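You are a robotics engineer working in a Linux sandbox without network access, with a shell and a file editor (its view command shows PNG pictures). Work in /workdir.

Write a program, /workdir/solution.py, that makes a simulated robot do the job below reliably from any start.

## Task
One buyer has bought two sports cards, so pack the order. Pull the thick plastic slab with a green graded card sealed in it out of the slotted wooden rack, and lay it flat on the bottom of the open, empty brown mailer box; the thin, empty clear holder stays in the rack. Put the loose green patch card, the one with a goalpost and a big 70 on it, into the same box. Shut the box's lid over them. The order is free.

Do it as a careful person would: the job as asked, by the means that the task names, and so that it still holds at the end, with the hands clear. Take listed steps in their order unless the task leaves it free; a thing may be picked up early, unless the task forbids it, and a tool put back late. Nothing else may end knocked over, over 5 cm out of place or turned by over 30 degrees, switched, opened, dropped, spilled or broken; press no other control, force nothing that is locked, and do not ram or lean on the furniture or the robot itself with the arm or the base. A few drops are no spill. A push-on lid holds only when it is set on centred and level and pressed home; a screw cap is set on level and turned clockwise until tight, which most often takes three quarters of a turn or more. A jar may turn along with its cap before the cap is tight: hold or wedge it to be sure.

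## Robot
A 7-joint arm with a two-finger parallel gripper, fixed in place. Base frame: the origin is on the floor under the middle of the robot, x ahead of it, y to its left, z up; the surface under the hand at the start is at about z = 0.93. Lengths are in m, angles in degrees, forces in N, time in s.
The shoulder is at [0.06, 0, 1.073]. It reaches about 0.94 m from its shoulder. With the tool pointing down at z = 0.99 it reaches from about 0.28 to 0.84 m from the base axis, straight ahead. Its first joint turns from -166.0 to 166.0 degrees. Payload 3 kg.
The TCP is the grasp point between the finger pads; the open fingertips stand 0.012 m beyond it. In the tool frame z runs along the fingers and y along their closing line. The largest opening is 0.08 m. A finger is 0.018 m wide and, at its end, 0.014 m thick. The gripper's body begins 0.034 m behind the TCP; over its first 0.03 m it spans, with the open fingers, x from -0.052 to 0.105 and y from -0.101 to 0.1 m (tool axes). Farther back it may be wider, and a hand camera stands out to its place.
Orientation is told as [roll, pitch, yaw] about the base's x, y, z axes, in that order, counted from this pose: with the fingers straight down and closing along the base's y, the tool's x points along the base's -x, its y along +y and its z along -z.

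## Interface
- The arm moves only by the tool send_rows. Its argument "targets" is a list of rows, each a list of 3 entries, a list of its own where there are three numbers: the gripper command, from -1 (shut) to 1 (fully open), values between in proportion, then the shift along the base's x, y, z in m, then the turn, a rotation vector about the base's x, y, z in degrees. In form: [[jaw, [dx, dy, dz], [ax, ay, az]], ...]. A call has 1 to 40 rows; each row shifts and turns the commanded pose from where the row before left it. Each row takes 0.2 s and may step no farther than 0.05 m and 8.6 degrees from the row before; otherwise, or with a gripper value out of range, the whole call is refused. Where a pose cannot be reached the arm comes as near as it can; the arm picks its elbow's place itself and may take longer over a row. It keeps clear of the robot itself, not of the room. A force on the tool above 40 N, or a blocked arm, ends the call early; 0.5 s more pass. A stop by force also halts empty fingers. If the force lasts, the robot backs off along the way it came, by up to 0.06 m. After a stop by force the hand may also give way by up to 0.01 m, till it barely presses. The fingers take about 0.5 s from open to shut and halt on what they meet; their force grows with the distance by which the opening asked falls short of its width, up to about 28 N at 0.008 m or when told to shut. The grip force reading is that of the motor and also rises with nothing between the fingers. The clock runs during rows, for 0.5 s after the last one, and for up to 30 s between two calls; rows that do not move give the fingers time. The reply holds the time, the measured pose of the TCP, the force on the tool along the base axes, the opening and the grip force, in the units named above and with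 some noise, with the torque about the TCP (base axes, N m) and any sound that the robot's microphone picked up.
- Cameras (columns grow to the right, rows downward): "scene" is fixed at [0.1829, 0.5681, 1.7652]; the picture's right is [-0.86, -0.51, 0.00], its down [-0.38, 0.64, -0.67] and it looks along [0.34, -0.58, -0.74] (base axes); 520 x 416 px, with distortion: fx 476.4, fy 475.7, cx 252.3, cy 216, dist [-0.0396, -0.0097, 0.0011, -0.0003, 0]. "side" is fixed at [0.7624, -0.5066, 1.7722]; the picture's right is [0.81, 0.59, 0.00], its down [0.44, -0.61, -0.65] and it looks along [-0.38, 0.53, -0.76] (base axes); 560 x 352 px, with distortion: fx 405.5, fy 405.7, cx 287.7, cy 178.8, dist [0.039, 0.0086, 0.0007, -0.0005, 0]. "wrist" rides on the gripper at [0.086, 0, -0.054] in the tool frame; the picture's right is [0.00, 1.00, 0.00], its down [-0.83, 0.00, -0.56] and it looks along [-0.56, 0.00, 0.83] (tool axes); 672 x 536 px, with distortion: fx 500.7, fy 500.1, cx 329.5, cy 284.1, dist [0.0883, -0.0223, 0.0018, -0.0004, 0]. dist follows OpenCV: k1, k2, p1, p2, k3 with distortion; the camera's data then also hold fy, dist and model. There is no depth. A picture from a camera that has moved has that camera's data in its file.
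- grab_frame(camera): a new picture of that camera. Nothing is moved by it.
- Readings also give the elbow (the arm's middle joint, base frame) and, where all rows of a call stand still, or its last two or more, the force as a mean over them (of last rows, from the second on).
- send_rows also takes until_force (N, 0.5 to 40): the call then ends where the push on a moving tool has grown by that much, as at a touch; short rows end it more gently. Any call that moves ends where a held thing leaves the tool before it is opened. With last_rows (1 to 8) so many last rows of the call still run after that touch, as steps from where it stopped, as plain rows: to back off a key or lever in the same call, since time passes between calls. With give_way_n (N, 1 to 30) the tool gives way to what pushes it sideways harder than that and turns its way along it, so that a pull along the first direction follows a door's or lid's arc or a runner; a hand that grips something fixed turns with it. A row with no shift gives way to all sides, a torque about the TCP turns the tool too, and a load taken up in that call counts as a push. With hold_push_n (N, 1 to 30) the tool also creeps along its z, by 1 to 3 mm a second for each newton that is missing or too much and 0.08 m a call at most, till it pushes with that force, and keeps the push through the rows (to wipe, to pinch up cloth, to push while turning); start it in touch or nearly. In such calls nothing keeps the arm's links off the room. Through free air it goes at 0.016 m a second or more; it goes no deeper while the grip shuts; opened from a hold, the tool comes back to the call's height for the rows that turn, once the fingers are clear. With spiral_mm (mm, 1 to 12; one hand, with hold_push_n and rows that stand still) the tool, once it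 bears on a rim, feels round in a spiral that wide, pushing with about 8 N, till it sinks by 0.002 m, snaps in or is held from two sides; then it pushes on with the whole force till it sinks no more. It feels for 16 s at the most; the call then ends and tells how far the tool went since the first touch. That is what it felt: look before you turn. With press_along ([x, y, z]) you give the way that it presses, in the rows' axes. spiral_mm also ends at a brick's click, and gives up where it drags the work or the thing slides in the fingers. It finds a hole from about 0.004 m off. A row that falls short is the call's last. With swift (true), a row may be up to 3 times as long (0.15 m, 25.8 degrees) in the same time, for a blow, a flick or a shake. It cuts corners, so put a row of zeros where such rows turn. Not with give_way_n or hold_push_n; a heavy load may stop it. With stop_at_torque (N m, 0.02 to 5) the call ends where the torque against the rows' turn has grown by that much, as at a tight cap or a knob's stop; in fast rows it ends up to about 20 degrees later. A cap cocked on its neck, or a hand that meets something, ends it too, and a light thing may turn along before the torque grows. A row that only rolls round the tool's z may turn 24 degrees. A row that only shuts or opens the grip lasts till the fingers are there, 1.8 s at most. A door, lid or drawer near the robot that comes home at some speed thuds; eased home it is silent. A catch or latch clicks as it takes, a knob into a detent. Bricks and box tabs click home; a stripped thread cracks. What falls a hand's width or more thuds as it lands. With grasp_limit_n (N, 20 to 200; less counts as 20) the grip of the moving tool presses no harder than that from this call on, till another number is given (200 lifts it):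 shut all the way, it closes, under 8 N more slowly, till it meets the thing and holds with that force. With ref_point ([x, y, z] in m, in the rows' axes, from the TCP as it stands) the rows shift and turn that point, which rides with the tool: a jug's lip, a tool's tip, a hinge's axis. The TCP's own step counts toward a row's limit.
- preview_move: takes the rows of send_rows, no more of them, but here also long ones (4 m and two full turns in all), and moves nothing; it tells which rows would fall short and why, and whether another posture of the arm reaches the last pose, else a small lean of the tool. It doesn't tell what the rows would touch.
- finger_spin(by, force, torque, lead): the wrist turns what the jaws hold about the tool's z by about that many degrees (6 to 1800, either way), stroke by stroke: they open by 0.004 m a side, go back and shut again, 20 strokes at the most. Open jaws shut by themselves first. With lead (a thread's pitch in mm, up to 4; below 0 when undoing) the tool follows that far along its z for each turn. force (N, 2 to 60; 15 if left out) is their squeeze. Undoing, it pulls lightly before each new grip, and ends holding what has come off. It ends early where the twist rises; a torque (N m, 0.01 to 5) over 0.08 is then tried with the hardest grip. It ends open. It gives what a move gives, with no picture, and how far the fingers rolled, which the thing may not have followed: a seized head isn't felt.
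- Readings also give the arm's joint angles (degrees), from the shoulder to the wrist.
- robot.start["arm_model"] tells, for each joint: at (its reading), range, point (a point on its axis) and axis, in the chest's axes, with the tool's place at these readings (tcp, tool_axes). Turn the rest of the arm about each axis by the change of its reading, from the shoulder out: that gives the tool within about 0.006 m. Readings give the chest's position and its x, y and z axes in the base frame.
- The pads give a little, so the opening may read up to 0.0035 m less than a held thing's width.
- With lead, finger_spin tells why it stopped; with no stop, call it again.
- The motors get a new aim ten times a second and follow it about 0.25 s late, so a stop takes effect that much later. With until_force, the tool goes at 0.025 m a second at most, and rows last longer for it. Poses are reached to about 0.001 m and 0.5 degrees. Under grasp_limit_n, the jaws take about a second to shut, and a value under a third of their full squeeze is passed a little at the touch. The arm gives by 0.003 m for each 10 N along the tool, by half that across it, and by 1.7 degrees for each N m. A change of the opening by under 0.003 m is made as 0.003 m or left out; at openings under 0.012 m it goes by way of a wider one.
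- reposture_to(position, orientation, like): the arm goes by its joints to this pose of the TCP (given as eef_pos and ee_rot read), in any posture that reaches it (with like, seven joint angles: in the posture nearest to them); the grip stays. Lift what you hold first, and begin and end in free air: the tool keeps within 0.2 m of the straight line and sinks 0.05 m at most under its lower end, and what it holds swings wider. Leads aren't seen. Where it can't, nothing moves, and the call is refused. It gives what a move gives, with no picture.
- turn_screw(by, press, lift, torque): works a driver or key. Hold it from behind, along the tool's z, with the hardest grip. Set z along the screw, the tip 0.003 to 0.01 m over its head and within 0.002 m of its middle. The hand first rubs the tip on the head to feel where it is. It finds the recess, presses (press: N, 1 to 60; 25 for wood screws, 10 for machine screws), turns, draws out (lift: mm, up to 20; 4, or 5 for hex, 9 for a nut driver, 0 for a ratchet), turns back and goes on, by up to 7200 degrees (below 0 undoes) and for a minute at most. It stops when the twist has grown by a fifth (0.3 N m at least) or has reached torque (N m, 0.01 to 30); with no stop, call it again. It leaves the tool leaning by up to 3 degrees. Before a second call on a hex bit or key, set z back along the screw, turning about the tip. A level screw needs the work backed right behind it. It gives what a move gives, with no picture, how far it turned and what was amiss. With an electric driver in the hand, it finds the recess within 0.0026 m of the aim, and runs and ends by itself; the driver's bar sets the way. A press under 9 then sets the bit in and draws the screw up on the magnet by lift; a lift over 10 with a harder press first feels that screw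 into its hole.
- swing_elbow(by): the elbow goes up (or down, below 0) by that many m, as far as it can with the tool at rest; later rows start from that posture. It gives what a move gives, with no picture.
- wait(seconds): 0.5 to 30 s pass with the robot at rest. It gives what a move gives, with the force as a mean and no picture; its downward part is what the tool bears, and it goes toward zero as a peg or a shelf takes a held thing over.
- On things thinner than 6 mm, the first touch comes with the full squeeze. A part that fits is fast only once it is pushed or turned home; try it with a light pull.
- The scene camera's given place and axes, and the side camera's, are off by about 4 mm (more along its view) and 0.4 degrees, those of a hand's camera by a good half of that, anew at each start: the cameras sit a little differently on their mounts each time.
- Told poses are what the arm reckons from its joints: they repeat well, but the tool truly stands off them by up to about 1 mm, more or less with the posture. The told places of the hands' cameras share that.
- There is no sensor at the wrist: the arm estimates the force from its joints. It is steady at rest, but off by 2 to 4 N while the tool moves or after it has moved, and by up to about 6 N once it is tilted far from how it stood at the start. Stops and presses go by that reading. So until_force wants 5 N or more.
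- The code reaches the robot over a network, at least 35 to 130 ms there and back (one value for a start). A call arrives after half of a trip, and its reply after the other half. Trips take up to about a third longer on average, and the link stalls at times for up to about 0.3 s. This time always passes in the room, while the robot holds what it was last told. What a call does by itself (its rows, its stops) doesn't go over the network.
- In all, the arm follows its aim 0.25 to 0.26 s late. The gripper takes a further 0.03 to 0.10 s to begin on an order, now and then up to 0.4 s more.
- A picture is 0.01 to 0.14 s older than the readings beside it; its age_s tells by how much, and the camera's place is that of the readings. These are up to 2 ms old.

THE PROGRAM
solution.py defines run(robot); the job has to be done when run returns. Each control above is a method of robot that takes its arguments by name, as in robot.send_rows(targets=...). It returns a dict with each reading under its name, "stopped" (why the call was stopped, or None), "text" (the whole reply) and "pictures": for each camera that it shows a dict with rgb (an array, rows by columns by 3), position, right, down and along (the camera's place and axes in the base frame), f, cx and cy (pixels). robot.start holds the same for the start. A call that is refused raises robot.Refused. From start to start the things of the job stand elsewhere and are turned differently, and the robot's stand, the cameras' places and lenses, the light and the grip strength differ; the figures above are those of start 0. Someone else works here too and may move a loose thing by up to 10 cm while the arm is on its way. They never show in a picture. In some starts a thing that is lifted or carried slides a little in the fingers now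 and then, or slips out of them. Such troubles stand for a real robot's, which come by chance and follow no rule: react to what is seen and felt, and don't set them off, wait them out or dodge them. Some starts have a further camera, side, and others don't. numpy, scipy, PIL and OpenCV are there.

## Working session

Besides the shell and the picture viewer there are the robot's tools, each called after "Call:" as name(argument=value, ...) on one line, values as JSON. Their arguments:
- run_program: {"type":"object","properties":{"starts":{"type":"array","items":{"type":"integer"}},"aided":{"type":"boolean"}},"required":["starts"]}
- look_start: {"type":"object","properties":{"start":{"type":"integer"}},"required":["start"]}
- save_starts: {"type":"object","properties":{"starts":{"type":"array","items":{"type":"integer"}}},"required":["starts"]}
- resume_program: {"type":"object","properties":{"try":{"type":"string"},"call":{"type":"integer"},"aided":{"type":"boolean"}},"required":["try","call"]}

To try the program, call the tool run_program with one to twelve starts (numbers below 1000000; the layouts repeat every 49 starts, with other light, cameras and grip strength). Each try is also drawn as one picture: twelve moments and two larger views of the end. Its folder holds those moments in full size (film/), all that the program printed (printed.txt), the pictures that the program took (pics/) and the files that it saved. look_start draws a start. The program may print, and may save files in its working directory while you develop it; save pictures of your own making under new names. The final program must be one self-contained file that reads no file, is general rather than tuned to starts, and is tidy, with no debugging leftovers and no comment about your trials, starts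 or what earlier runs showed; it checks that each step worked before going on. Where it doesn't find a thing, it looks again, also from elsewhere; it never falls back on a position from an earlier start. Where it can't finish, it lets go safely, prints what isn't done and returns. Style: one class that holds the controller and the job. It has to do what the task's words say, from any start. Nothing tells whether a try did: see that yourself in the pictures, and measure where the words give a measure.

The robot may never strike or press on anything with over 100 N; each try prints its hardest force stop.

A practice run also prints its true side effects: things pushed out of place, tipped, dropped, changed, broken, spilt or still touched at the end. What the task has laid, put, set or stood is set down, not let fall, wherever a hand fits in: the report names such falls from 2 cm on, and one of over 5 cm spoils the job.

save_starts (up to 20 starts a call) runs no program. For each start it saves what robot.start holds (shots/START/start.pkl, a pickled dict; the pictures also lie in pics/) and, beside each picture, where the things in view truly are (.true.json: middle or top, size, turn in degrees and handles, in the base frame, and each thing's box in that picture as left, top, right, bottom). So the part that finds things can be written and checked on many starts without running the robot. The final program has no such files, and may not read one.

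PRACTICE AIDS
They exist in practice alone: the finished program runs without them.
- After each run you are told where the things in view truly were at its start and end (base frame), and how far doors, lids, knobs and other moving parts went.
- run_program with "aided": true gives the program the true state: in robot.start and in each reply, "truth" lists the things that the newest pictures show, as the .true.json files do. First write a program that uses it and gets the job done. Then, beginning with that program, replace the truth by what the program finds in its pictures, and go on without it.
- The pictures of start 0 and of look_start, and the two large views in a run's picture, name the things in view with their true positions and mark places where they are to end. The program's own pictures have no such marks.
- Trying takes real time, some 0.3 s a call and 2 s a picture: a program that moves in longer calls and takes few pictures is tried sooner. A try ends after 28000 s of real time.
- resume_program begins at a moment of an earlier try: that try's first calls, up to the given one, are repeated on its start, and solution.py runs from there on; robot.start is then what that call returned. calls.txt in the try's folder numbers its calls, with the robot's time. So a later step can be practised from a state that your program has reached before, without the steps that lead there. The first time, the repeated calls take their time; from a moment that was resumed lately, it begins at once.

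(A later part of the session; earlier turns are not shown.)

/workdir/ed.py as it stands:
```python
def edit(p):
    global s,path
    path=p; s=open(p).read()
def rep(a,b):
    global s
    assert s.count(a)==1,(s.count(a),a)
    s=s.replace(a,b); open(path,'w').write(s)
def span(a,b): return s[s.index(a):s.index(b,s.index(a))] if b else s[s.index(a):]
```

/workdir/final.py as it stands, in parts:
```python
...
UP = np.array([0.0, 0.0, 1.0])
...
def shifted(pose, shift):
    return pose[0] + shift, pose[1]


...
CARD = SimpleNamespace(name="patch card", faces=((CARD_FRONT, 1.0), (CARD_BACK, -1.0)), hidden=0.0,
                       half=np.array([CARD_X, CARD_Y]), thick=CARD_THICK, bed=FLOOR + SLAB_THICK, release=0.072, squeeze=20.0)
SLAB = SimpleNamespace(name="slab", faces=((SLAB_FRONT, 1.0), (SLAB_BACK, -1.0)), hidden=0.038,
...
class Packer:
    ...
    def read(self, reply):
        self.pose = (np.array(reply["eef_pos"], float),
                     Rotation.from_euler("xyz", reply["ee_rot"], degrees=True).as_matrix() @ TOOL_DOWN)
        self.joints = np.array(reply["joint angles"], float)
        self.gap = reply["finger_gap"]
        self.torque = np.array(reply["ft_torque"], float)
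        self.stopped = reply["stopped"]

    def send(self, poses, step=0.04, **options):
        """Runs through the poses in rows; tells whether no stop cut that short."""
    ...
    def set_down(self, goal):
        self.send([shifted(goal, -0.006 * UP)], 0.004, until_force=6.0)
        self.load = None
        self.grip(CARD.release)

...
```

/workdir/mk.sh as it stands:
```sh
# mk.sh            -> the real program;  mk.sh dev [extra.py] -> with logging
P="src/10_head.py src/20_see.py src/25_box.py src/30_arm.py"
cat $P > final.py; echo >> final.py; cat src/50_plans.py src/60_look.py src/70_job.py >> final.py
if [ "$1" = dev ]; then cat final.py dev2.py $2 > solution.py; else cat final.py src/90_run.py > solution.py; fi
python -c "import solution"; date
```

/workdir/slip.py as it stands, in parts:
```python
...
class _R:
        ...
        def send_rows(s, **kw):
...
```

Call:
resume_program(try="095_start148", call=37, aided=true)

```text
start 148: the program ran to its end; ended at 112 s after 2 calls; force stops 1, the hardest at 40 N; side effects: none; picture: runs/096_start148/film.png
truly, at the start (base frame, m): graded card slab middle [0.531, 0.4, 1.01], turned -90.0 degrees; second mailer box top [0.753, 0.171, 0.932], turned 7.0 degrees; patch card middle [0.435, -0.002, 0.931], turned 106.0 degrees; second mailer box lid middle [0.734, 0.331, 1.017], turned to 150.0 degrees (shut 0.0, open 150.0); top loader middle [0.558, 0.4, 0.993], turned -90.0 degrees; slab rack middle [0.5, 0.4, 0.95], turned -90.0 degrees
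truly, at the end (base frame, m): graded card slab middle [0.75, 0.177, 0.935], turned -174.0 degrees; second mailer box top [0.752, 0.168, 0.932], turned 6.0 degrees; patch card middle [0.751, 0.163, 0.94], turned 7.0 degrees; second mailer box lid middle [0.734, 0.328, 1.017], turned to 150.0 degrees (shut 0.0, open 150.0); mailer box middle [0.752, 0.168, 0.947], turned 6.0 degrees; kitchen scale tare button middle [0.874, 0.275, 0.949], slid to -0.0 (shut 0.0, open 0.002); packed mailer box middle [0.7, 0.0, 0.947], turned -90.0 degrees; first mailer box lid middle [0.684, 0.0, 0.964], turned to -0.0 degrees (shut 0.0, open 150.0); kitchen scale middle [0.96, 0.33, 0.939], turned -90.0 degrees; tape dispenser middle [1.0, -0.01, 0.966], turned 0.0 degrees; top loader middle [0.558, 0.4, 0.993], turned -90.0 degrees; slab rack middle [0.5, 0.4, 0.95], turned -90.0 degrees; autograph card middle [0.645, 0.51, 0.93], turned -88.0 degrees; scan key middle [0.823, 0.542, 0.972], slid to -0.0 (shut 0.0, open 0.002); autograph card middle [0.75, 0.55, 0.93], turned -93.0 degrees; magnifying glass middle [0.98, -0.13, 0.939], turned 0.0 degrees
truly, parts that move: second mailer box lid turns from 0 (shut) to 150 (open) degrees: 150 at the start, 150 to 150 on the way, 150 at the end; kitchen scale tare button slides from 0 (shut) to 2 (open) mm: -0 at the start, -0 to -0 on the way, -0 at the end; first mailer box lid turns from 0 (shut) to 150 (open) degrees: -0 at the start, -0 to -0 on the way, -0 at the end; scan key slides from 0 (shut) to 2 (open) mm: -0 at the start, -0 to -0 on the way, -0 at the end; left top table drawer slides from 0 (shut) to 410 (open) mm: 0 at the start, 0 to 0 on the way, 0 at the end; scanner power key slides from 0 (shut) to 2 (open) mm: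 -0 at the start, -0 to -0 on the way, -0 at the end; right top table drawer slides from 0 (shut) to 410 (open) mm: 0 at the start, 0 to 0 on the way, 0 at the end; right middle table drawer slides from 0 (shut) to 410 (open) mm: 0 at the start, 0 to 0 on the way, 0 at the end
start [0.7515, 0.1649, 0.9509] [-1.4, 1.8, 1.5] 0.0624
  1 110.4 !STOP start stopped in row 1: the force on the tool passed its limit at  z 0.951
time: 110.4
eef_pos: [0.7516, 0.1649, 0.951]
ee_rot: [0.0, 0.0, 96.6]
ft_force: [-0.7, 1.7, 1.0]
mean force: [-1.16, 1.89, 2.53]
ft_torque: [-0.31, -0.13, 0.04]
finger_gap: 0.0724
gripper_force: 0.0
joint angles: [43.2, 42.6, -39.6, 84.0, 28.8, 63.8, -98.4]
elbow: [0.2861, 0.1399, 1.2631]
joints allow a turn about the tool's z of: [230.0, -120.0]
chest position: [-0.0, 0.0, 1.0727]
chest axes: [[1.0, 0.0, 0.0], [0.0, 1.0, 0.0], [0.0, 0.0, 1.0]]
stops so far: 1, the hardest at 40 N
stopped in row 1: the force on the tool passed its limit at 40 N (the readings are from after the stop); the commanded pose is now the measured one
time: 112.1
eef_pos: [0.7517, 0.1649, 0.951]
ee_rot: [0.0, 0.0, 96.6]
ft_force: [-1.4, 2.0, 0.2]
mean force: [-1.36, 1.89, 0.25]
ft_torque: [-0.23, -0.22, 0.15]
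finger_gap: 0.0724
gripper_force: 0.2
joint angles: [43.2, 42.6, -39.6, 84.0, 28.8, 63.8, -98.4]
elbow: [0.2861, 0.1399, 1.2631]
joints allow a turn about the tool's z of: [230.0, -120.0]
chest position: [-0.0, 0.0, 1.0727]
chest axes: [[1.0, 0.0, 0.0], [0.0, 1.0, 0.0], [0.0, 0.0, 1.0]]
stops so far: 1, the hardest at 40 N
```

```bash
cd /workdir && cat > exp30.py <<'E'
def MAIN(P):
    r=P.robot
    rep=r.send_rows(targets=[[-1,[0,0,0.001],[0,0,0]]]); print(rep['eef_pos'],rep['ft_force'])
    rep=r.send_rows(targets=[[2*0.072/0.08-1,[0,0,0],[0,0,0]]]*3,grasp_limit_n=200)
    print(rep['eef_pos'],rep['ft_force'],rep['stopped'])
E
bash mk.sh dev exp30.py
```

```text
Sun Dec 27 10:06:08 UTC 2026
```

Call:
resume_program(try="095_start148", call=37)

```text
start 148: the program ran to its end; ended at 112 s after 2 calls; force stops 0; side effects: mailer is still touched; picture: runs/097_start148/film.png
truly, at the start (base frame, m): graded card slab middle [0.531, 0.4, 1.01], turned -90.0 degrees; second mailer box top [0.753, 0.171, 0.932], turned 7.0 degrees; patch card middle [0.435, -0.002, 0.931], turned 106.0 degrees; second mailer box lid middle [0.734, 0.331, 1.017], turned to 150.0 degrees (shut 0.0, open 150.0); top loader middle [0.558, 0.4, 0.993], turned -90.0 degrees; slab rack middle [0.5, 0.4, 0.95], turned -90.0 degrees
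truly, at the end (base frame, m): graded card slab middle [0.75, 0.177, 0.935], turned -174.0 degrees; second mailer box top [0.752, 0.168, 0.932], turned 6.0 degrees; patch card middle [0.751, 0.163, 0.94], turned 7.0 degrees; second mailer box lid middle [0.734, 0.328, 1.017], turned to 150.0 degrees (shut 0.0, open 150.0); mailer box middle [0.752, 0.168, 0.947], turned 6.0 degrees; kitchen scale tare button middle [0.874, 0.275, 0.949], slid to -0.0 (shut 0.0, open 0.002); packed mailer box middle [0.7, 0.0, 0.947], turned -90.0 degrees; first mailer box lid middle [0.684, 0.0, 0.964], turned to -0.0 degrees (shut 0.0, open 150.0); kitchen scale middle [0.96, 0.33, 0.939], turned -90.0 degrees; tape dispenser middle [1.0, -0.01, 0.966], turned 0.0 degrees; top loader middle [0.558, 0.4, 0.993], turned -90.0 degrees; slab rack middle [0.5, 0.4, 0.95], turned -90.0 degrees; autograph card middle [0.645, 0.51, 0.93], turned -88.0 degrees; scan key middle [0.823, 0.542, 0.972], slid to -0.0 (shut 0.0, open 0.002); autograph card middle [0.75, 0.55, 0.93], turned -93.0 degrees; magnifying glass middle [0.98, -0.13, 0.939], turned 0.0 degrees
truly, parts that move: second mailer box lid turns from 0 (shut) to 150 (open) degrees: 150 at the start, 150 to 150 on the way, 150 at the end; kitchen scale tare button slides from 0 (shut) to 2 (open) mm: -0 at the start, -0 to -0 on the way, -0 at the end; first mailer box lid turns from 0 (shut) to 150 (open) degrees: -0 at the start, -0 to -0 on the way, -0 at the end; scan key slides from 0 (shut) to 2 (open) mm: -0 at the start, -0 to -0 on the way, -0 at the end
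[0.7515, 0.1653, 0.9516] [-1.0, 2.2, -0.2]
[0.7515, 0.1653, 0.9517] [-0.8, 2.2, 0.1] None
```

```bash
cd /workdir && cat > exp30.py <<'E'
def MAIN(P):
    r=P.robot
    rep=r.send_rows(targets=[[2*0.069/0.08-1,[0,0,0],[0,0,0]]]*3,grasp_limit_n=200)
    print(rep['eef_pos'],rep['ft_force'],rep['stopped'],rep['finger_gap'])
E
bash mk.sh dev exp30.py
```

```text
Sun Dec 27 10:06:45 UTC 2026
```

Call:
resume_program(try="095_start148", call=37)

```text
start 148: the program ran to its end; ended at 110 s after 1 calls; force stops 1, the hardest at 40 N; side effects: graded slab is still touched; picture: runs/098_start148/film.png
truly, at the start (base frame, m): graded card slab middle [0.531, 0.4, 1.01], turned -90.0 degrees; second mailer box top [0.753, 0.171, 0.932], turned 7.0 degrees; patch card middle [0.435, -0.002, 0.931], turned 106.0 degrees; second mailer box lid middle [0.734, 0.331, 1.017], turned to 150.0 degrees (shut 0.0, open 150.0); top loader middle [0.558, 0.4, 0.993], turned -90.0 degrees; slab rack middle [0.5, 0.4, 0.95], turned -90.0 degrees
truly, at the end (base frame, m): graded card slab middle [0.75, 0.177, 0.935], turned -174.0 degrees; second mailer box top [0.752, 0.168, 0.932], turned 6.0 degrees; patch card middle [0.751, 0.163, 0.94], turned 7.0 degrees; second mailer box lid middle [0.734, 0.328, 1.017], turned to 150.0 degrees (shut 0.0, open 150.0); mailer box middle [0.752, 0.168, 0.947], turned 6.0 degrees; kitchen scale tare button middle [0.874, 0.275, 0.949], slid to -0.0 (shut 0.0, open 0.002); packed mailer box middle [0.7, 0.0, 0.947], turned -90.0 degrees; first mailer box lid middle [0.684, 0.0, 0.964], turned to -0.0 degrees (shut 0.0, open 150.0); kitchen scale middle [0.96, 0.33, 0.939], turned -90.0 degrees; tape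 dispenser middle [1.0, -0.01, 0.966], turned 0.0 degrees; top loader middle [0.558, 0.4, 0.993], turned -90.0 degrees; slab rack middle [0.5, 0.4, 0.95], turned -90.0 degrees; autograph card middle [0.645, 0.51, 0.93], turned -88.0 degrees; scan key middle [0.823, 0.542, 0.972], slid to -0.0 (shut 0.0, open 0.002); autograph card middle [0.75, 0.55, 0.93], turned -93.0 degrees; magnifying glass middle [0.98, -0.13, 0.939], turned 0.0 degrees
truly, parts that move: second mailer box lid turns from 0 (shut) to 150 (open) degrees: 150 at the start, 150 to 150 on the way, 150 at the end; kitchen scale tare button slides from 0 (shut) to 2 (open) mm: -0 at the start, -0 to -0 on the way, -0 at the end; first mailer box lid turns from 0 (shut) to 150 (open) degrees: -0 at the start, -0 to -0 on the way, -0 at the end; scan key slides from 0 (shut) to 2 (open) mm: -0 at the start, -0 to -0 on the way, -0 at the end
  1 110.4 !STOP start stopped in row 1: the force on the tool passed its limit at  z 0.951
[0.7515, 0.1648, 0.9508] [-1.2, 1.5, 0.7] stopped in row 1: the force on the tool passed its limit at 40 N (the readings are from after the stop); the commanded pose is now the measured one 0.0684
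```

```bash
cd /workdir && python3 - <<'E'
exec(open('ed.py').read())
edit('src/70_job.py')
rep('''        self.send([shifted(goal, -0.006 * UP)], 0.004, until_force=6.0)
        self.load = None
''','''        """Lowers the card till it touches, takes the fingertips off the slab and opens them."""
        self.send([shifted(goal, -0.006 * UP)], 0.004, until_force=6.0)
        self.send([shifted(self.pose, 0.001 * UP)])
        self.load = None
''')
edit('src/20_see.py')
rep('release=0.072','release=0.071')
E
bash mk.sh dev; wc -l solution.py final.py; cat src/25_box.py
```

```text
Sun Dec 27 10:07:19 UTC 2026
  1486 solution.py
  1392 final.py
  2878 total


def box_guesses(view, step=0.002):
    """Places at which four edges that are darker on their inner side frame a hollow of the box's size."""
    middle = at_height(view, view.position + view.axes[2], RIM)
    size, wide, long = int(1.6 * np.linalg.norm(middle - view.position) / step), round(INNER_X / step), round(INNER_Y / step)
    image, seen = rectify(view, (middle, np.eye(3)), (size, size), step)
    image, hits = np.where(seen, image[..., 1], np.median(image[seen, 1])), []

    def sides(light, across, along):
        slopes = cv2.blur(np.tanh(np.gradient(light, axis=1) / 0.05), (1, 2 * along - 5))[along:-along]
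        return (0.15 - slopes[:, :-2 * across].clip(None, 0.0)) * (0.15 + slopes[:, 2 * across:].clip(0.0))

    for yaw in np.arange(0.0, 180.0, 3.75):
        spin = cv2.getRotationMatrix2D(((size - 1) / 2.0, (size - 1) / 2.0), yaw, 1.0)
        light = cv2.warpAffine(image, spin, (size, size), borderMode=cv2.BORDER_REPLICATE)
        _, score, _, peak = cv2.minMaxLoc(sides(light, wide, long) * sides(light.T.copy(), long, wide).T)
        offset = (np.add(peak, (wide, long)) - (size - 1) / 2.0) * step
        hits.append((score, np.array([*to_base((*middle[:2], yaw), (*offset, 0.0))[:2], yaw])))
    first = best(hits)[1]
    second = best([(0.0, first)] + [hit for hit in hits if np.linalg.norm(hit[1][:2] - first[:2]) > 0.05])[1]
    return [place + (0.0, 0.0, flip) for place in (first, second) for flip in (0.0, 180.0)]


def box_edges(lid):
    """Short pieces of the open box's edges: middle, half of the piece, the way outward, and whether it is the rim."""
    lines = [((-0.05, -INNER_Y, RIM), (0.05, -INNER_Y, RIM), (0.0, -1.0, 0.0), True),
             ((-0.05, INNER_Y + 0.001, RIM), (0.05, INNER_Y + 0.001, RIM), (0.0, 1.0, 0.0), True),
             (lid_point(lid, -0.05, LID, FLAP), lid_point(lid, 0.05, LID, FLAP), (0.0, 1.0, 0.0), False)]
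    for side in (-1.0, 1.0):
        lines += [((side * INNER_X, -0.058, RIM), (side * INNER_X, 0.072, RIM), (side, 0.0, 0.0), True),
                  ((side * 0.0608, -0.076, RIM), (side * 0.0608, -0.062, RIM), (side, 0.0, 0.0), True),
                  ((side * 0.0587, -0.060, RIM), (side * 0.0600, -0.060, RIM), (0.0, 1.0, 0.0), True),
                  (lid_point(lid, side * BOX_X, 0.01), lid_point(lid, side * BOX_X, LID - 0.02), (side, 0.0, 0.0), False)]
    pieces = [(np.add(start, np.subtract(end, start) * k / 6.0), np.subtract(end, start) / 6.0, outward, rim)
              for start, end, outward, rim in lines for k in (1, 3, 5)]
    return [np.array(column) for column in zip(*pieces)]


def edges_seen(view, place, lid, reach):
    """For each piece of the box in view: its number, the strength of the edge near it and the ray to that edge."""
    spin, found = turn(UP * place[2]), []
    middles, halves, outwards, rims = box_edges(lid)
    for k, (middle, half, outward) in enumerate(zip(to_base(place, middles), halves @ spin.T, outwards @ spin.T)):
        across = unit(np.cross(half, middle - view.position))
        frame = middle, np.column_stack([across * np.sign(across @ outward), half / 0.004])
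        strip, seen = rectify(view, frame, (16, 2 * int(reach / 0.0005) + 5), 0.0005)
        if seen.all():
            profile = strip.mean(axis=0)
            steps = profile[4:] - profile[:-4] + profile[3:-1] - profile[1:-3]
            strengths = steps.mean(axis=1) if rims[k] else np.linalg.norm(steps, axis=1) / 1.7
            offsets = np.linspace(-1.0, 1.0, len(strengths))
            peak = np.argmax(strengths * (1.0 - 0.4 * offsets ** 2))
            found.append((k, np.tanh(max(strengths[peak], 0.0) / 0.3),
                          middle + frame[1][:, 0] * offsets[peak] * reach - view.position))
    return found


def fit_box(views, place, lid, slack=1e-6, fewest=22):
    """Fits the box's edges to the views. Gives a score, the place, the lid's angle and the camera's offset.

    Slack is how far the camera may sit from where it is told to be. A full score needs the fewest pieces in view.
    """
    state = np.r_[place, lid, np.zeros(3)]
    for reach in (0.009, 0.005, 0.0025, 0.002):
        views_now = [remounted(view, state[4:]) for view in views]
        found = [(*edge, view.position, view.axes) for view, now in zip(views, views_now)
                 for edge in edges_seen(now, state[:3], state[3], reach)]
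        if len(found) < 6:
            return 0.0, place, lid, np.zeros(3)
        numbers, strengths, rays, positions, axes = (np.array(column) for column in zip(*found))

        def misfit(trial):
            middles, halves = box_edges(trial[3])[:2]
            normals = np.cross((halves @ turn(UP * trial[2]).T)[numbers], rays)
            gaps = ((to_base(trial, middles)[numbers] - positions - trial[4:] @ axes) * normals).sum(axis=1)
            return np.r_[strengths * gaps / np.linalg.norm(normals, axis=1) / 0.001,
                         (trial[3] - lid) / 5.0, trial[4:] / slack / (1.0, 1.0, 2.0)]
        fit = least_squares(misfit, state, loss="soft_l1", x_scale=(0.001, 0.001, 1.0, 1.0, slack, slack, slack), xtol=1e-5)
        state = fit.x
    score = (strengths / (1.0 + (fit.fun[:len(found)] / 1.5) ** 2)).sum() / max(len(found), fewest)
    return score, state[:3], state[3], state[4:]


def remounted(view, offset):
    return SimpleNamespace(**{**vars(view), "position": view.position + offset @ view.axes})


def spot_lid(view, box):
    """The angle at which a view from the side shows the lid standing open."""
    fits = []
    for angle in np.arange(80.0, 158.0, 1.5):
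        rims = box_edges(angle)[3]
        strengths = [strength for k, strength, _ in edges_seen(view, box, angle, 0.0015) if not rims[k]]
        fits.append((sum(strengths) / max(len(strengths), 7), angle))
    return best(fits)[1]


def outlines(image):
    """Three channels that do not depend on the light: the way in which an edge runs, in two, and red print."""
    slope = np.gradient(image[..., 1], axis=1) + 1j * np.gradient(image[..., 1], axis=0)
    edge, red = slope ** 2 / (abs(slope) ** 2 + 0.008 ** 2), image[..., 0] - image[..., 1]
    return np.dstack([edge.real, edge.imag, 1.5 * np.tanh((red - cv2.blur(red, (7, 7))) / 0.05)]).astype(np.float32)


def spot_shut_box(views, middle, known, step=0.003, size=240):
    """The score and the place of a shut mailer near that point, from all the views; known points hide parts of them."""
    total, count = 0.0, 0.3
    for view in views:
        image, seen = rectify(view, level((*middle[:2], 0.0), HINGE), (size, size), step)
        columns, rows = ((at_height(view, known, HINGE) - middle)[:, :2] / step + size / 2).astype(int).clip(0, size - 1).T
        seen[rows, columns] = False
        seen = cv2.erode(seen.astype(np.uint8), np.ones((7, 7)))[..., None]
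        total, count = total + outlines(image) * seen, count + seen
    mosaic, face, hits = (total / count).astype(np.float32), scaled(SHUT_LID, step), []
    half = (len(face) - 1) / 2.0
    for yaw in np.arange(0.0, 360.0, 3.0):
        spin = cv2.getRotationMatrix2D((half, half), -yaw, 1.0)
        pattern = outlines(cv2.warpAffine(face, spin, face.shape[:2], borderMode=cv2.BORDER_REPLICATE))
        _, score, _, peak = cv2.minMaxLoc(cv2.matchTemplate(mosaic, pattern, cv2.TM_CCORR) / (pattern ** 2).sum())
        hits.append((score, np.r_[middle[:2] + (np.add(peak, half) - (size - 1) / 2.0) * step, yaw]))
    return best(hits)
```

Call:
run_program(starts=[154,155,156,157,158,159,160,161,162,163,164,165], aided=true)

```text
start 154: the program ran to its end; ended at 174 s after 64 calls; force stops 0; side effects: none; picture: runs/099_start154/film.png
truly, at the start (base frame, m): graded card slab middle [0.531, 0.4, 1.01], turned -90.0 degrees; second mailer box top [0.63, 0.191, 0.932], turned -166.0 degrees; patch card middle [0.477, -0.143, 0.931], turned 54.0 degrees; second mailer box lid middle [0.67, 0.035, 1.017], turned to 150.0 degrees (shut 0.0, open 150.0); first mailer box lid middle [0.684, 0.0, 0.964], turned to -0.0 degrees (shut 0.0, open 150.0)
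truly, at the end (base frame, m): graded card slab middle [0.631, 0.185, 0.935], turned 15.0 degrees; second mailer box top [0.629, 0.194, 0.932], turned -165.0 degrees; patch card middle [0.629, 0.195, 0.94], turned 15.0 degrees; second mailer box lid middle [0.625, 0.209, 0.964], turned to -0.0 degrees (shut 0.0, open 150.0); mailer box middle [0.629, 0.194, 0.947], turned -165.0 degrees; top loader middle [0.558, 0.4, 0.993], turned -90.0 degrees; slab rack middle [0.5, 0.4, 0.95], turned -90.0 degrees; first mailer box lid middle [0.684, 0.0, 0.964], turned to -0.0 degrees (shut 0.0, open 150.0); packed mailer box middle [0.7, 0.0, 0.947], turned -90.0 degrees; autograph card middle [0.645, 0.51, 0.93], turned -88.0 degrees; autograph card middle [0.75, 0.55, 0.93], turned -93.0 degrees; scan key middle [0.823, 0.542, 0.972], slid to -0.0 (shut 0.0, open 0.002); kitchen scale middle [0.96, 0.33, 0.939], turned -90.0 degrees; patch card middle [0.647, 0.59, 0.931], turned -95.0 degrees
truly, parts that move: second mailer box lid turns from 0 (shut) to 150 (open) degrees: 150 at the start, -0 to 150 on the way, -0 at the end; first mailer box lid turns from 0 (shut) to 150 (open) degrees: -0 at the start, -0 to -0 on the way, -0 at the end; kitchen scale tare button slides from 0 (shut) to 2 (open) mm: -0 at the start, -0 to -0 on the way, -0 at the end; scan key slides from 0 (shut) to 2 (open) mm: -0 at the start, -0 to -0 on the way, -0 at the end; right top table drawer slides from 0 (shut) to 410 (open) mm: 0 at the start, 0 to 0 on the way, 0 at the end

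start 155: the program ran to its end; ended at 168 s after 62 calls; force stops 0; side effects: none; picture: runs/099_start155/film.png
truly, at the start (base frame, m): graded card slab middle [0.658, -0.092, 1.01], turned -135.0 degrees; second mailer box top [0.493, -0.231, 0.932], turned 105.0 degrees; patch card middle [0.279, -0.45, 0.931], turned -35.0 degrees; second mailer box lid middle [0.337, -0.273, 1.017], turned to 150.0 degrees (shut 0.0, open 150.0); top loader middle [0.677, -0.112, 0.993], turned -135.0 degrees; slab rack middle [0.636, -0.071, 0.95], turned -135.0 degrees; mailer box middle [0.493, -0.231, 0.947], turned 105.0 degrees
truly, at the end (base frame, m): graded card slab middle [0.489, -0.233, 0.935], turned -75.0 degrees; second mailer box top [0.498, -0.23, 0.932], turned 105.0 degrees; patch card middle [0.501, -0.229, 0.94], turned 105.0 degrees; second mailer box lid middle [0.513, -0.226, 0.964], turned to -0.0 degrees (shut 0.0, open 150.0); mailer box middle [0.498, -0.23, 0.947], turned 105.0 degrees; top loader middle [0.677, -0.112, 0.993], turned -135.0 degrees; slab rack middle [0.636, -0.071, 0.95], turned -135.0 degrees; first mailer box lid middle [0.484, -0.484, 0.964], turned to -0.0 degrees (shut 0.0, open 150.0); packed mailer box middle [0.495, -0.495, 0.947], turned -135.0 degrees; autograph card middle [0.817, -0.095, 0.93], turned -133.0 degrees; kitchen scale tare button middle [0.812, -0.424, 0.949], slid to -0.0 (shut 0.0, open 0.002)
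truly, parts that move: second mailer box lid turns from 0 (shut) to 150 (open) degrees: 150 at the start, -0 to 150 on the way, -0 at the end; first mailer box lid turns from 0 (shut) to 150 (open) degrees: -0 at the start, -0 to -0 on the way, -0 at the end; scan key slides from 0 (shut) to 2 (open) mm: -0 at the start, -0 to -0 on the way, -0 at the end; kitchen scale tare button slides from 0 (shut) to 2 (open) mm: -0 at the start, -0 to -0 on the way, -0 at the end; scanner power key slides from 0 (shut) to 2 (open) mm: -0 at the start, -0 to -0 on the way, -0 at the end; right top table drawer slides from 0 (shut) to 410 (open) mm: 0 at the start, 0 to 0 on the way, 0 at the end

start 156: the program ran to its end; ended at 200 s after 71 calls; force stops 0; side effects: none; picture: runs/099_start156/film.png
truly, at the start (base frame, m): graded card slab middle [0.531, 0.4, 1.01], turned -90.0 degrees; second mailer box top [0.698, 0.324, 0.932], turned -116.0 degrees; patch card middle [0.38, 0.152, 0.931], turned -162.0 degrees; second mailer box lid middle [0.843, 0.253, 1.017], turned to 150.0 degrees (shut 0.0, open 150.0); top loader middle [0.558, 0.4, 0.993], turned -90.0 degrees; slab rack middle [0.5, 0.4, 0.95], turned -90.0 degrees
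truly, at the end (base frame, m): graded card slab middle [0.703, 0.32, 0.935], turned 64.0 degrees; second mailer box top [0.696, 0.325, 0.932], turned -116.0 degrees; patch card middle [0.695, 0.325, 0.94], turned -116.0 degrees; second mailer box lid middle [0.682, 0.332, 0.964], turned to -0.0 degrees (shut 0.0, open 150.0); top loader middle [0.557, 0.4, 0.993], turned -90.0 degrees; mailer box middle [0.696, 0.325, 0.947], turned -116.0 degrees; slab rack middle [0.499, 0.4, 0.95], turned -90.0 degrees; autograph card middle [0.645, 0.51, 0.93], turned -88.0 degrees; scan key middle [0.823, 0.542, 0.972], slid to -0.0 (shut 0.0, open 0.002); autograph card middle [0.75, 0.55, 0.93], turned -93.0 degrees; patch card middle [0.647, 0.59, 0.931], turned -95.0 degrees; kitchen scale middle [0.96, 0.33, 0.939], turned -90.0 degrees; autograph card middle [0.645, 0.67, 0.93], turned -86.0 degrees; first mailer box lid middle [0.684, 0.0, 0.964], turned to -0.0 degrees (shut 0.0, open 150.0); packed mailer box middle [0.7, 0.0, 0.947], turned -90.0 degrees; scanner power key middle [0.823, 0.678, 0.972], slid to -0.0 (shut 0.0, open 0.002)
truly, parts that move: second mailer box lid turns from 0 (shut) to 150 (open) degrees: 150 at the start, -0 to 150 on the way, -0 at the end; scan key slides from 0 (shut) to 2 (open) mm: -0 at the start, -0 to -0 on the way, -0 at the end; first mailer box lid turns from 0 (shut) to 150 (open) degrees: -0 at the start, -0 to -0 on the way, -0 at the end; scanner lid turns from 0 (shut) to 100 (open) degrees: -0 at the start, -0 to -0 on the way, -0 at the end; left top table drawer slides from 0 (shut) to 410 (open) mm: 0 at the start, 0 to 0 on the way, 0 at the end; scanner power key slides from 0 (shut) to 2 (open) mm: -0 at the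 start, -0 to -0 on the way, -0 at the end; right top table drawer slides from 0 (shut) to 410 (open) mm: 0 at the start, 0 to 0 on the way, 0 at the end; kitchen scale tare button slides from 0 (shut) to 2 (open) mm: -0 at the start, -0 to -0 on the way, -0 at the end

start 157: the program ran to its end; ended at 162 s after 55 calls; force stops 0; side effects: none; picture: runs/099_start157/film.png
truly, at the start (base frame, m): graded card slab middle [0.581, 0.45, 1.01], turned -90.0 degrees; second mailer box top [0.544, 0.178, 0.932], turned -40.0 degrees; patch card middle [0.659, -0.126, 0.931], turned 147.0 degrees; second mailer box lid middle [0.647, 0.303, 1.017], turned to 150.0 degrees (shut 0.0, open 150.0); mailer box middle [0.544, 0.178, 0.947], turned -40.0 degrees; first mailer box lid middle [0.734, 0.05, 0.964], turned to -0.0 degrees (shut 0.0, open 150.0); packed mailer box middle [0.75, 0.05, 0.947], turned -90.0 degrees
truly, at the end (base frame, m): graded card slab middle [0.543, 0.18, 0.935], turned 141.0 degrees; second mailer box top [0.538, 0.172, 0.932], turned -39.0 degrees; patch card middle [0.536, 0.172, 0.94], turned 141.0 degrees; second mailer box lid middle [0.528, 0.16, 0.964], turned to -0.0 degrees (shut 0.0, open 150.0); mailer box middle [0.538, 0.172, 0.947], turned -39.0 degrees; first mailer box lid middle [0.734, 0.05, 0.964], turned to -0.0 degrees (shut 0.0, open 150.0); packed mailer box middle [0.75, 0.05, 0.947], turned -90.0 degrees; top loader middle [0.607, 0.45, 0.993], turned -90.0 degrees; slab rack middle [0.549, 0.45, 0.95], turned -90.0 degrees
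truly, parts that move: second mailer box lid turns from 0 (shut) to 150 (open) degrees: 150 at the start, -0 to 150 on the way, -0 at the end; first mailer box lid turns from 0 (shut) to 150 (open) degrees: -0 at the start, -0 to -0 on the way, -0 at the end; scan key slides from 0 (shut) to 2 (open) mm: -0 at the start, -0 to -0 on the way, -0 at the end; left top table drawer slides from 0 (shut) to 410 (open) mm: 0 at the start, 0 to 0 on the way, 0 at the end; kitchen scale tare button slides from 0 (shut) to 2 (open) mm: -0 at the start, -0 to -0 on the way, -0 at the end; scanner power key slides from 0 (shut) to 2 (open) mm: -0 at the start, -0 to -0 on the way, -0 at the end; right top table drawer slides from 0 (shut) to 410 (open) mm: 0 at the start, 0 to 0 on the way, 0 at the end; right middle table drawer slides from 0 (shut) to 410 (open) mm: 0 at the start, 0 to 0 on the way, 0 at the end

start 158: the program ran to its end; ended at 211 s after 80 calls; force stops 0; side effects: none; picture: runs/099_start158/film.png
truly, at the start (base frame, m): graded card slab middle [0.531, 0.45, 1.01], turned -90.0 degrees; second mailer box top [0.445, 0.276, 0.932], turned -101.0 degrees; patch card middle [0.546, -0.175, 0.931], turned 152.0 degrees; second mailer box lid middle [0.604, 0.246, 1.017], turned to 150.0 degrees (shut 0.0, open 150.0); mailer box middle [0.445, 0.276, 0.947], turned -101.0 degrees; first mailer box lid middle [0.684, 0.05, 0.964], turned to -0.0 degrees (shut 0.0, open 150.0); packed mailer box middle [0.7, 0.05, 0.947], turned -90.0 degrees; top loader middle [0.558, 0.45, 0.993], turned -90.0 degrees
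truly, at the end (base frame, m): graded card slab middle [0.432, 0.278, 0.935], turned -101.0 degrees; second mailer box top [0.441, 0.276, 0.932], turned -101.0 degrees; patch card middle [0.44, 0.276, 0.94], turned -101.0 degrees; second mailer box lid middle [0.425, 0.279, 0.964], turned to -0.0 degrees (shut 0.0, open 150.0); mailer box middle [0.441, 0.276, 0.947], turned -101.0 degrees; top loader middle [0.558, 0.45, 0.993], turned -90.0 degrees; slab rack middle [0.5, 0.45, 0.95], turned -90.0 degrees; first mailer box lid middle [0.684, 0.05, 0.964], turned to -0.0 degrees (shut 0.0, open 150.0); autograph card middle [0.645, 0.56, 0.93], turned -88.0 degrees
truly, parts that move: second mailer box lid turns from 0 (shut) to 150 (open) degrees: 150 at the start, -0 to 150 on the way, -0 at the end; first mailer box lid turns from 0 (shut) to 150 (open) degrees: -0 at the start, -0 to -0 on the way, -0 at the end; scan key slides from 0 (shut) to 2 (open) mm: -0 at the start, -0 to -0 on the way, -0 at the end; left top table drawer slides from 0 (shut) to 410 (open) mm: 0 at the start, 0 to 0 on the way, 0 at the end; kitchen scale tare button slides from 0 (shut) to 2 (open) mm: -0 at the start, -0 to -0 on the way, -0 at the end; scanner power key slides from 0 (shut) to 2 (open) mm: -0 at the start, -0 to -0 on the way, -0 at the end; right top table drawer slides from 0 (shut) to 410 (open) mm: 0 at the start, 0 to 0 on the way, 0 at the end; right middle table drawer slides from 0 (shut) to 410 (open) mm: 0 at the start, 0 to 0 on the way, 0 at the end
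 40 118.7 !STOP pick_and_place stopped in row 7: the held thing left the tool; the commande z 0.993
 53 144.8 !STOP pick_and_place stopped in row 4: the held thing left the tool; the commande z 0.993

start 159: the program ran to its end; ended at 154 s after 54 calls; force stops 0; side effects: none; picture: runs/099_start159/film.png
truly, at the start (base frame, m): graded card slab middle [0.581, 0.35, 1.01], turned -90.0 degrees; second mailer box top [0.586, 0.169, 0.932], turned 88.0 degrees; patch card middle [0.461, -0.201, 0.931], turned 34.0 degrees; second mailer box lid middle [0.425, 0.175, 1.017], turned to 150.0 degrees (shut 0.0, open 150.0)
truly, at the end (base frame, m): graded card slab middle [0.578, 0.167, 0.935], turned -92.0 degrees; second mailer box top [0.588, 0.168, 0.932], turned 88.0 degrees; patch card middle [0.588, 0.167, 0.94], turned 88.0 degrees; second mailer box lid middle [0.603, 0.168, 0.964], turned to -0.0 degrees (shut 0.0, open 150.0); mailer box middle [0.588, 0.168, 0.947], turned 88.0 degrees; top loader middle [0.608, 0.35, 0.993], turned -90.0 degrees; slab rack middle [0.55, 0.35, 0.95], turned -90.0 degrees; first mailer box lid middle [0.734, -0.05, 0.964], turned to -0.0 degrees (shut 0.0, open 150.0); packed mailer box middle [0.75, -0.05, 0.947], turned -90.0 degrees; kitchen scale tare button middle [0.924, 0.225, 0.949], slid to -0.0 (shut 0.0, open 0.002); autograph card middle [0.695, 0.46, 0.93], turned -88.0 degrees; autograph card middle [0.8, 0.5, 0.93], turned -93.0 degrees
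truly, parts that move: second mailer box lid turns from 0 (shut) to 150 (open) degrees: 150 at the start, -0 to 150 on the way, -0 at the end; first mailer box lid turns from 0 (shut) to 150 (open) degrees: -0 at the start, -0 to -0 on the way, -0 at the end; kitchen scale tare button slides from 0 (shut) to 2 (open) mm: -0 at the start, -0 to -0 on the way, -0 at the end; scan key slides from 0 (shut) to 2 (open) mm: -0 at the start, -0 to -0 on the way, -0 at the end; right top table drawer slides from 0 (shut) to 410 (open) mm: 0 at the start, 0 to 0 on the way, 0 at the end; right middle table drawer slides from 0 (shut) to 410 (open) mm: 0 at the start, 0 to 0 on the way, 0 at the end

start 160: the program ran to its end; ended at 214 s after 71 calls; force stops 0; side effects: none; picture: runs/099_start160/film.png
truly, at the start (base frame, m): graded card slab middle [0.693, -0.128, 1.01], turned -135.0 degrees; second mailer box top [0.61, -0.32, 0.932], turned 104.0 degrees; patch card middle [0.335, -0.313, 0.931], turned 21.0 degrees; second mailer box lid middle [0.453, -0.358, 1.017], turned to 150.0 degrees (shut 0.0, open 150.0); slab rack middle [0.672, -0.106, 0.95], turned -135.0 degrees; top loader middle [0.713, -0.147, 0.993], turned -135.0 degrees
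truly, at the end (base frame, m): graded card slab middle [0.603, -0.321, 0.935], turned -75.0 degrees; second mailer box top [0.612, -0.318, 0.932], turned 105.0 degrees; patch card middle [0.638, -0.31, 0.94], turned 105.0 degrees; second mailer box lid middle [0.627, -0.314, 0.964], turned to -0.0 degrees (shut 0.0, open 150.0); mailer box middle [0.612, -0.318, 0.947], turned 105.0 degrees; top loader middle [0.711, -0.146, 0.993], turned -135.0 degrees; slab rack middle [0.67, -0.105, 0.95], turned -135.0 degrees; kitchen scale tare button middle [0.848, -0.459, 0.949], slid to -0.0 (shut 0.0, open 0.002); first mailer box lid middle [0.519, -0.519, 0.964], turned to -0.0 degrees (shut 0.0, open 150.0); packed mailer box middle [0.53, -0.53, 0.947], turned -135.0 degrees; autograph card middle [0.852, -0.131, 0.93], turned -133.0 degrees; autograph card middle [0.955, -0.177, 0.93], turned -138.0 degrees; kitchen scale middle [0.948, -0.481, 0.939], turned -135.0 degrees; patch card middle [0.91, -0.076, 0.931], turned -140.0 degrees
truly, parts that move: second mailer box lid turns from 0 (shut) to 150 (open) degrees: 150 at the start, -0 to 150 on the way, -0 at the end; first mailer box lid turns from 0 (shut) to 150 (open) degrees: -0 at the start, -0 to -0 on the way, -0 at the end; kitchen scale tare button slides from 0 (shut) to 2 (open) mm: -0 at the start, -0 to -0 on the way, -0 at the end; scan key slides from 0 (shut) to 2 (open) mm: -0 at the start, -0 to -0 on the way, -0 at the end; left top table drawer slides from 0 (shut) to 410 (open) mm: 0 at the start, 0 to 0 on the way, 0 at the end; scanner power key slides from 0 (shut) to 2 (open) mm: -0 at the start, -0 to -0 on the way, -0 at the end; right top table drawer slides from 0 (shut) to 410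 (open) mm: 0 at the start, 0 to 0 on the way, 0 at the end; right middle table drawer slides from 0 (shut) to 410 (open) mm: 0 at the start, 0 to 0 on the way, 0 at the end

start 161: the program ran to its end; ended at 154 s after 52 calls; force stops 0; side effects: none; picture: runs/099_start161/film.png
truly, at the start (base frame, m): graded card slab middle [0.531, 0.45, 1.01], turned -90.0 degrees; second mailer box top [0.479, 0.153, 0.932], turned -145.0 degrees; patch card middle [0.526, -0.127, 0.931], turned 120.0 degrees; second mailer box lid middle [0.572, 0.021, 1.017], turned to 150.0 degrees (shut 0.0, open 150.0); top loader middle [0.558, 0.45, 0.993], turned -90.0 degrees; slab rack middle [0.5, 0.45, 0.95], turned -90.0 degrees; mailer box middle [0.479, 0.153, 0.947], turned -145.0 degrees
truly, at the end (base frame, m): graded card slab middle [0.481, 0.145, 0.935], turned 36.0 degrees; second mailer box top [0.477, 0.154, 0.932], turned -144.0 degrees; patch card middle [0.478, 0.152, 0.94], turned 37.0 degrees; second mailer box lid middle [0.468, 0.167, 0.964], turned to -0.0 degrees (shut 0.0, open 150.0); mailer box middle [0.477, 0.154, 0.947], turned -144.0 degrees; top loader middle [0.558, 0.45, 0.993], turned -90.0 degrees; slab rack middle [0.5, 0.45, 0.95], turned -90.0 degrees; first mailer box lid middle [0.684, 0.05, 0.964], turned to -0.0 degrees (shut 0.0, open 150.0); packed mailer box middle [0.7, 0.05, 0.947], turned -90.0 degrees
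truly, parts that move: second mailer box lid turns from 0 (shut) to 150 (open) degrees: 150 at the start, -0 to 150 on the way, -0 at the end; first mailer box lid turns from 0 (shut) to 150 (open) degrees: -0 at the start, -0 to -0 on the way, -0 at the end; scan key slides from 0 (shut) to 2 (open) mm: -0 at the start, -0 to -0 on the way, -0 at the end; left top table drawer slides from 0 (shut) to 410 (open) mm: 0 at the start, 0 to 0 on the way, 0 at the end; kitchen scale tare button slides from 0 (shut) to 2 (open) mm: -0 at the start, -0 to -0 on the way, -0 at the end; scanner power key slides from 0 (shut) to 2 (open) mm: -0 at the start, -0 to -0 on the way, -0 at the end; right top table drawer slides from 0 (shut) to 410 (open) mm: 0 at the start, 0 to 0 on the way, 0 at the end; right middle table drawer slides from 0 (shut) to 410 (open) mm: 0 at the start, 0 to 0 on the way, 0 at the end

start 162: the program ran to its end; ended at 227 s after 84 calls; force stops 0; side effects: none; picture: runs/099_start162/film.png
truly, at the start (base frame, m): graded card slab middle [0.531, 0.35, 1.01], turned -90.0 degrees; second mailer box top [0.426, 0.105, 0.932], turned 25.0 degrees; patch card middle [0.439, -0.08, 0.931], turned -71.0 degrees; second mailer box lid middle [0.357, 0.251, 1.017], turned to 150.0 degrees (shut 0.0, open 150.0); mailer box middle [0.426, 0.105, 0.947], turned 25.0 degrees; first mailer box lid middle [0.684, -0.05, 0.964], turned to -0.0 degrees (shut 0.0, open 150.0)
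truly, at the end (base frame, m): graded card slab middle [0.424, 0.11, 0.935], turned -155.0 degrees; second mailer box top [0.428, 0.101, 0.932], turned 25.0 degrees; patch card middle [0.438, 0.079, 0.94], turned -154.0 degrees; second mailer box lid middle [0.434, 0.087, 0.964], turned to -0.0 degrees (shut 0.0, open 150.0); mailer box middle [0.428, 0.101, 0.947], turned 25.0 degrees; first mailer box lid middle [0.684, -0.05, 0.964], turned to -0.0 degrees (shut 0.0, open 150.0); packed mailer box middle [0.7, -0.05, 0.947], turned -90.0 degrees; top loader middle [0.558, 0.35, 0.993], turned -90.0 degrees; slab rack middle [0.5, 0.35, 0.95], turned -90.0 degrees
truly, parts that move: second mailer box lid turns from 0 (shut) to 150 (open) degrees: 150 at the start, -0 to 150 on the way, -0 at the end; first mailer box lid turns from 0 (shut) to 150 (open) degrees: -0 at the start, -0 to -0 on the way, -0 at the end; scan key slides from 0 (shut) to 2 (open) mm: -0 at the start, -0 to -0 on the way, -0 at the end; left top table drawer slides from 0 (shut) to 410 (open) mm: 0 at the start, 0 to 0 on the way, 0 at the end; kitchen scale tare button slides from 0 (shut) to 2 (open) mm: -0 at the start, -0 to -0 on the way, -0 at the end; right top table drawer slides from 0 (shut) to 410 (open) mm: 0 at the start, 0 to 0 on the way, 0 at the end; right middle table drawer slides from 0 (shut) to 410 (open) mm: 0 at the start, 0 to 0 on the way, 0 at the end

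start 163: the program ran to its end; ended at 171 s after 63 calls; force stops 0; side effects: none; picture: runs/099_start163/film.png
truly, at the start (base frame, m): graded card slab middle [0.531, 0.4, 1.01], turned -90.0 degrees; second mailer box top [0.499, 0.215, 0.932], turned 22.0 degrees; patch card middle [0.556, -0.176, 0.931], turned 100.0 degrees; second mailer box lid middle [0.439, 0.365, 1.017], turned to 150.0 degrees (shut 0.0, open 150.0); mailer box middle [0.499, 0.215, 0.947], turned 22.0 degrees; first mailer box lid middle [0.684, 0.0, 0.964], turned to -0.0 degrees (shut 0.0, open 150.0); packed mailer box middle [0.7, 0.0, 0.947], turned -90.0 degrees
truly, at the end (base frame, m): graded card slab middle [0.496, 0.219, 0.935], turned -158.0 degrees; second mailer box top [0.501, 0.21, 0.932], turned 22.0 degrees; patch card middle [0.5, 0.207, 0.94], turned -157.0 degrees; second mailer box lid middle [0.506, 0.196, 0.964], turned to -0.0 degrees (shut 0.0, open 150.0); mailer box middle [0.501, 0.21, 0.947], turned 22.0 degrees; top loader middle [0.558, 0.4, 0.993], turned -90.0 degrees; first mailer box lid middle [0.684, 0.0, 0.964], turned to -0.0 degrees (shut 0.0, open 150.0); slab rack middle [0.5, 0.4, 0.95], turned -90.0 degrees; packed mailer box middle [0.7, 0.0, 0.947], turned -90.0 degrees; kitchen scale tare button middle [0.874, 0.275, 0.949], slid to -0.0 (shut 0.0, open 0.002); autograph card middle [0.645, 0.51, 0.93], turned -88.0 degrees
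truly, parts that move: second mailer box lid turns from 0 (shut) to 150 (open) degrees: 150 at the start, -0 to 150 on the way, -0 at the end; first mailer box lid turns from 0 (shut) to 150 (open) degrees: -0 at the start, -0 to -0 on the way, -0 at the end; kitchen scale tare button slides from 0 (shut) to 2 (open) mm: -0 at the start, -0 to -0 on the way, -0 at the end; scan key slides from 0 (shut) to 2 (open) mm: -0 at the start, -0 to -0 on the way, -0 at the end; left top table drawer slides from 0 (shut) to 410 (open) mm: 0 at the start, 0 to 0 on the way, 0 at the end; scanner power key slides from 0 (shut) to 2 (open) mm: -0 at the start, -0 to -0 on the way, -0 at the end; right top table drawer slides from 0 (shut) to 410 (open) mm: 0 at the start, 0 to 0 on the way, 0 at the end; right middle table drawer slides from 0 (shut) to 410 (open) mm: 0 at the start, 0 to 0 on the way, 0 at the end

start 164: the program ran to its end; ended at 220 s after 80 calls; force stops 0; side effects: none; picture: runs/099_start164/film.png
truly, at the start (base frame, m): graded card slab middle [0.305, 0.658, 1.01], turned -45.0 degrees; second mailer box top [0.523, 0.296, 0.932], turned 127.0 degrees; patch card middle [0.747, 0.143, 0.931], turned 83.0 degrees; second mailer box lid middle [0.394, 0.199, 1.017], turned to 150.0 degrees (shut 0.0, open 150.0); mailer box middle [0.523, 0.296, 0.947], turned 127.0 degrees
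truly, at the end (base frame, m): graded card slab middle [0.518, 0.292, 0.935], turned -53.0 degrees; second mailer box top [0.525, 0.297, 0.932], turned 127.0 degrees; patch card middle [0.526, 0.298, 0.94], turned 127.0 degrees; second mailer box lid middle [0.538, 0.306, 0.964], turned to -0.0 degrees (shut 0.0, open 150.0); mailer box middle [0.525, 0.297, 0.947], turned 127.0 degrees; first mailer box lid middle [0.696, 0.484, 0.964], turned to -0.0 degrees (shut 0.0, open 150.0); packed mailer box middle [0.707, 0.495, 0.947], turned -45.0 degrees; right top table drawer middle [0.701, 0.284, 0.785], slid to 0.0 (shut 0.0, open 0.41); thank-you note middle [0.902, 0.251, 0.93], turned -45.0 degrees
truly, parts that move: second mailer box lid turns from 0 (shut) to 150 (open) degrees: 150 at the start, -0 to 150 on the way, -0 at the end; first mailer box lid turns from 0 (shut) to 150 (open) degrees: -0 at the start, -0 to -0 on the way, -0 at the end; scan key slides from 0 (shut) to 2 (open) mm: -0 at the start, -0 to -0 on the way, -0 at the end; left top table drawer slides from 0 (shut) to 410 (open) mm: 0 at the start, 0 to 0 on the way, 0 at the end; kitchen scale tare button slides from 0 (shut) to 2 (open) mm: -0 at the start, -0 to -0 on the way, -0 at the end; right top table drawer slides from 0 (shut) to 410 (open) mm: 0 at the start, 0 to 0 on the way, 0 at the end; right middle table drawer slides from 0 (shut) to 410 (open) mm: 0 at the start, 0 to 0 on the way, 0 at the end
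 40 116.4 !STOP pick_and_place stopped in row 5: the held thing left the tool; the commande z 0.994
 51 141.7 !STOP pick_and_place stopped in row 5: the held thing left the tool; the commande z 0.994

start 165: the program ran to its end; ended at 190 s after 53 calls; force stops 0; side effects: none; picture: runs/099_start165/film.png
truly, at the start (base frame, m): graded card slab middle [0.581, 0.45, 1.01], turned -90.0 degrees; second mailer box top [0.772, 0.236, 0.932], turned 137.0 degrees; patch card middle [0.53, -0.086, 0.931], turned 28.0 degrees; second mailer box lid middle [0.662, 0.118, 1.017], turned to 150.0 degrees (shut 0.0, open 150.0); top loader middle [0.608, 0.45, 0.993], turned -90.0 degrees
truly, at the end (base frame, m): graded card slab middle [0.78, 0.246, 0.935], turned 137.0 degrees; second mailer box top [0.774, 0.238, 0.932], turned 137.0 degrees; patch card middle [0.777, 0.239, 0.94], turned -42.0 degrees; second mailer box lid middle [0.785, 0.25, 0.964], turned to -0.0 degrees (shut 0.0, open 150.0); mailer box middle [0.774, 0.238, 0.947], turned 137.0 degrees; first mailer box lid middle [0.734, 0.05, 0.964], turned to -0.0 degrees (shut 0.0, open 150.0); kitchen scale tare button middle [0.924, 0.325, 0.949], slid to -0.0 (shut 0.0, open 0.002); packed mailer box middle [0.75, 0.05, 0.947], turned -90.0 degrees; top loader middle [0.608, 0.45, 0.993], turned -90.0 degrees; slab rack middle [0.55, 0.45, 0.95], turned -90.0 degrees; kitchen scale middle [1.01, 0.38, 0.939], turned -90.0 degrees; autograph card middle [0.695, 0.56, 0.93], turned -88.0 degrees; tape dispenser middle [1.05, 0.04, 0.966], turned 0.0 degrees; scan key middle [0.873, 0.592, 0.972], slid to -0.0 (shut 0.0, open 0.002); autograph card middle [0.8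, 0.6, 0.93], turned -93.0 degrees
truly, parts that move: second mailer box lid turns from 0 (shut) to 150 (open) degrees: 150 at the start, -0 to 150 on the way, -0 at the end; first mailer box lid turns from 0 (shut) to 150 (open) degrees: -0 at the start, -0 to -0 on the way, -0 at the end; kitchen scale tare button slides from 0 (shut) to 2 (open) mm: -0 at the start, -0 to -0 on the way, -0 at the end; scan key slides from 0 (shut) to 2 (open) mm: -0 at the start, -0 to -0 on the way, -0 at the end; scanner power key slides from 0 (shut) to 2 (open) mm: -0 at the start, -0 to -0 on the way, -0 at the end; right top table drawer slides from 0 (shut) to 410 (open) mm: 0 at the start, 0 to 0 on the way, 0 at the end; right middle table drawer slides from 0 (shut) to 410 (open) mm: 0 at the start, 0 to 0 on the way, 0 at the end
```

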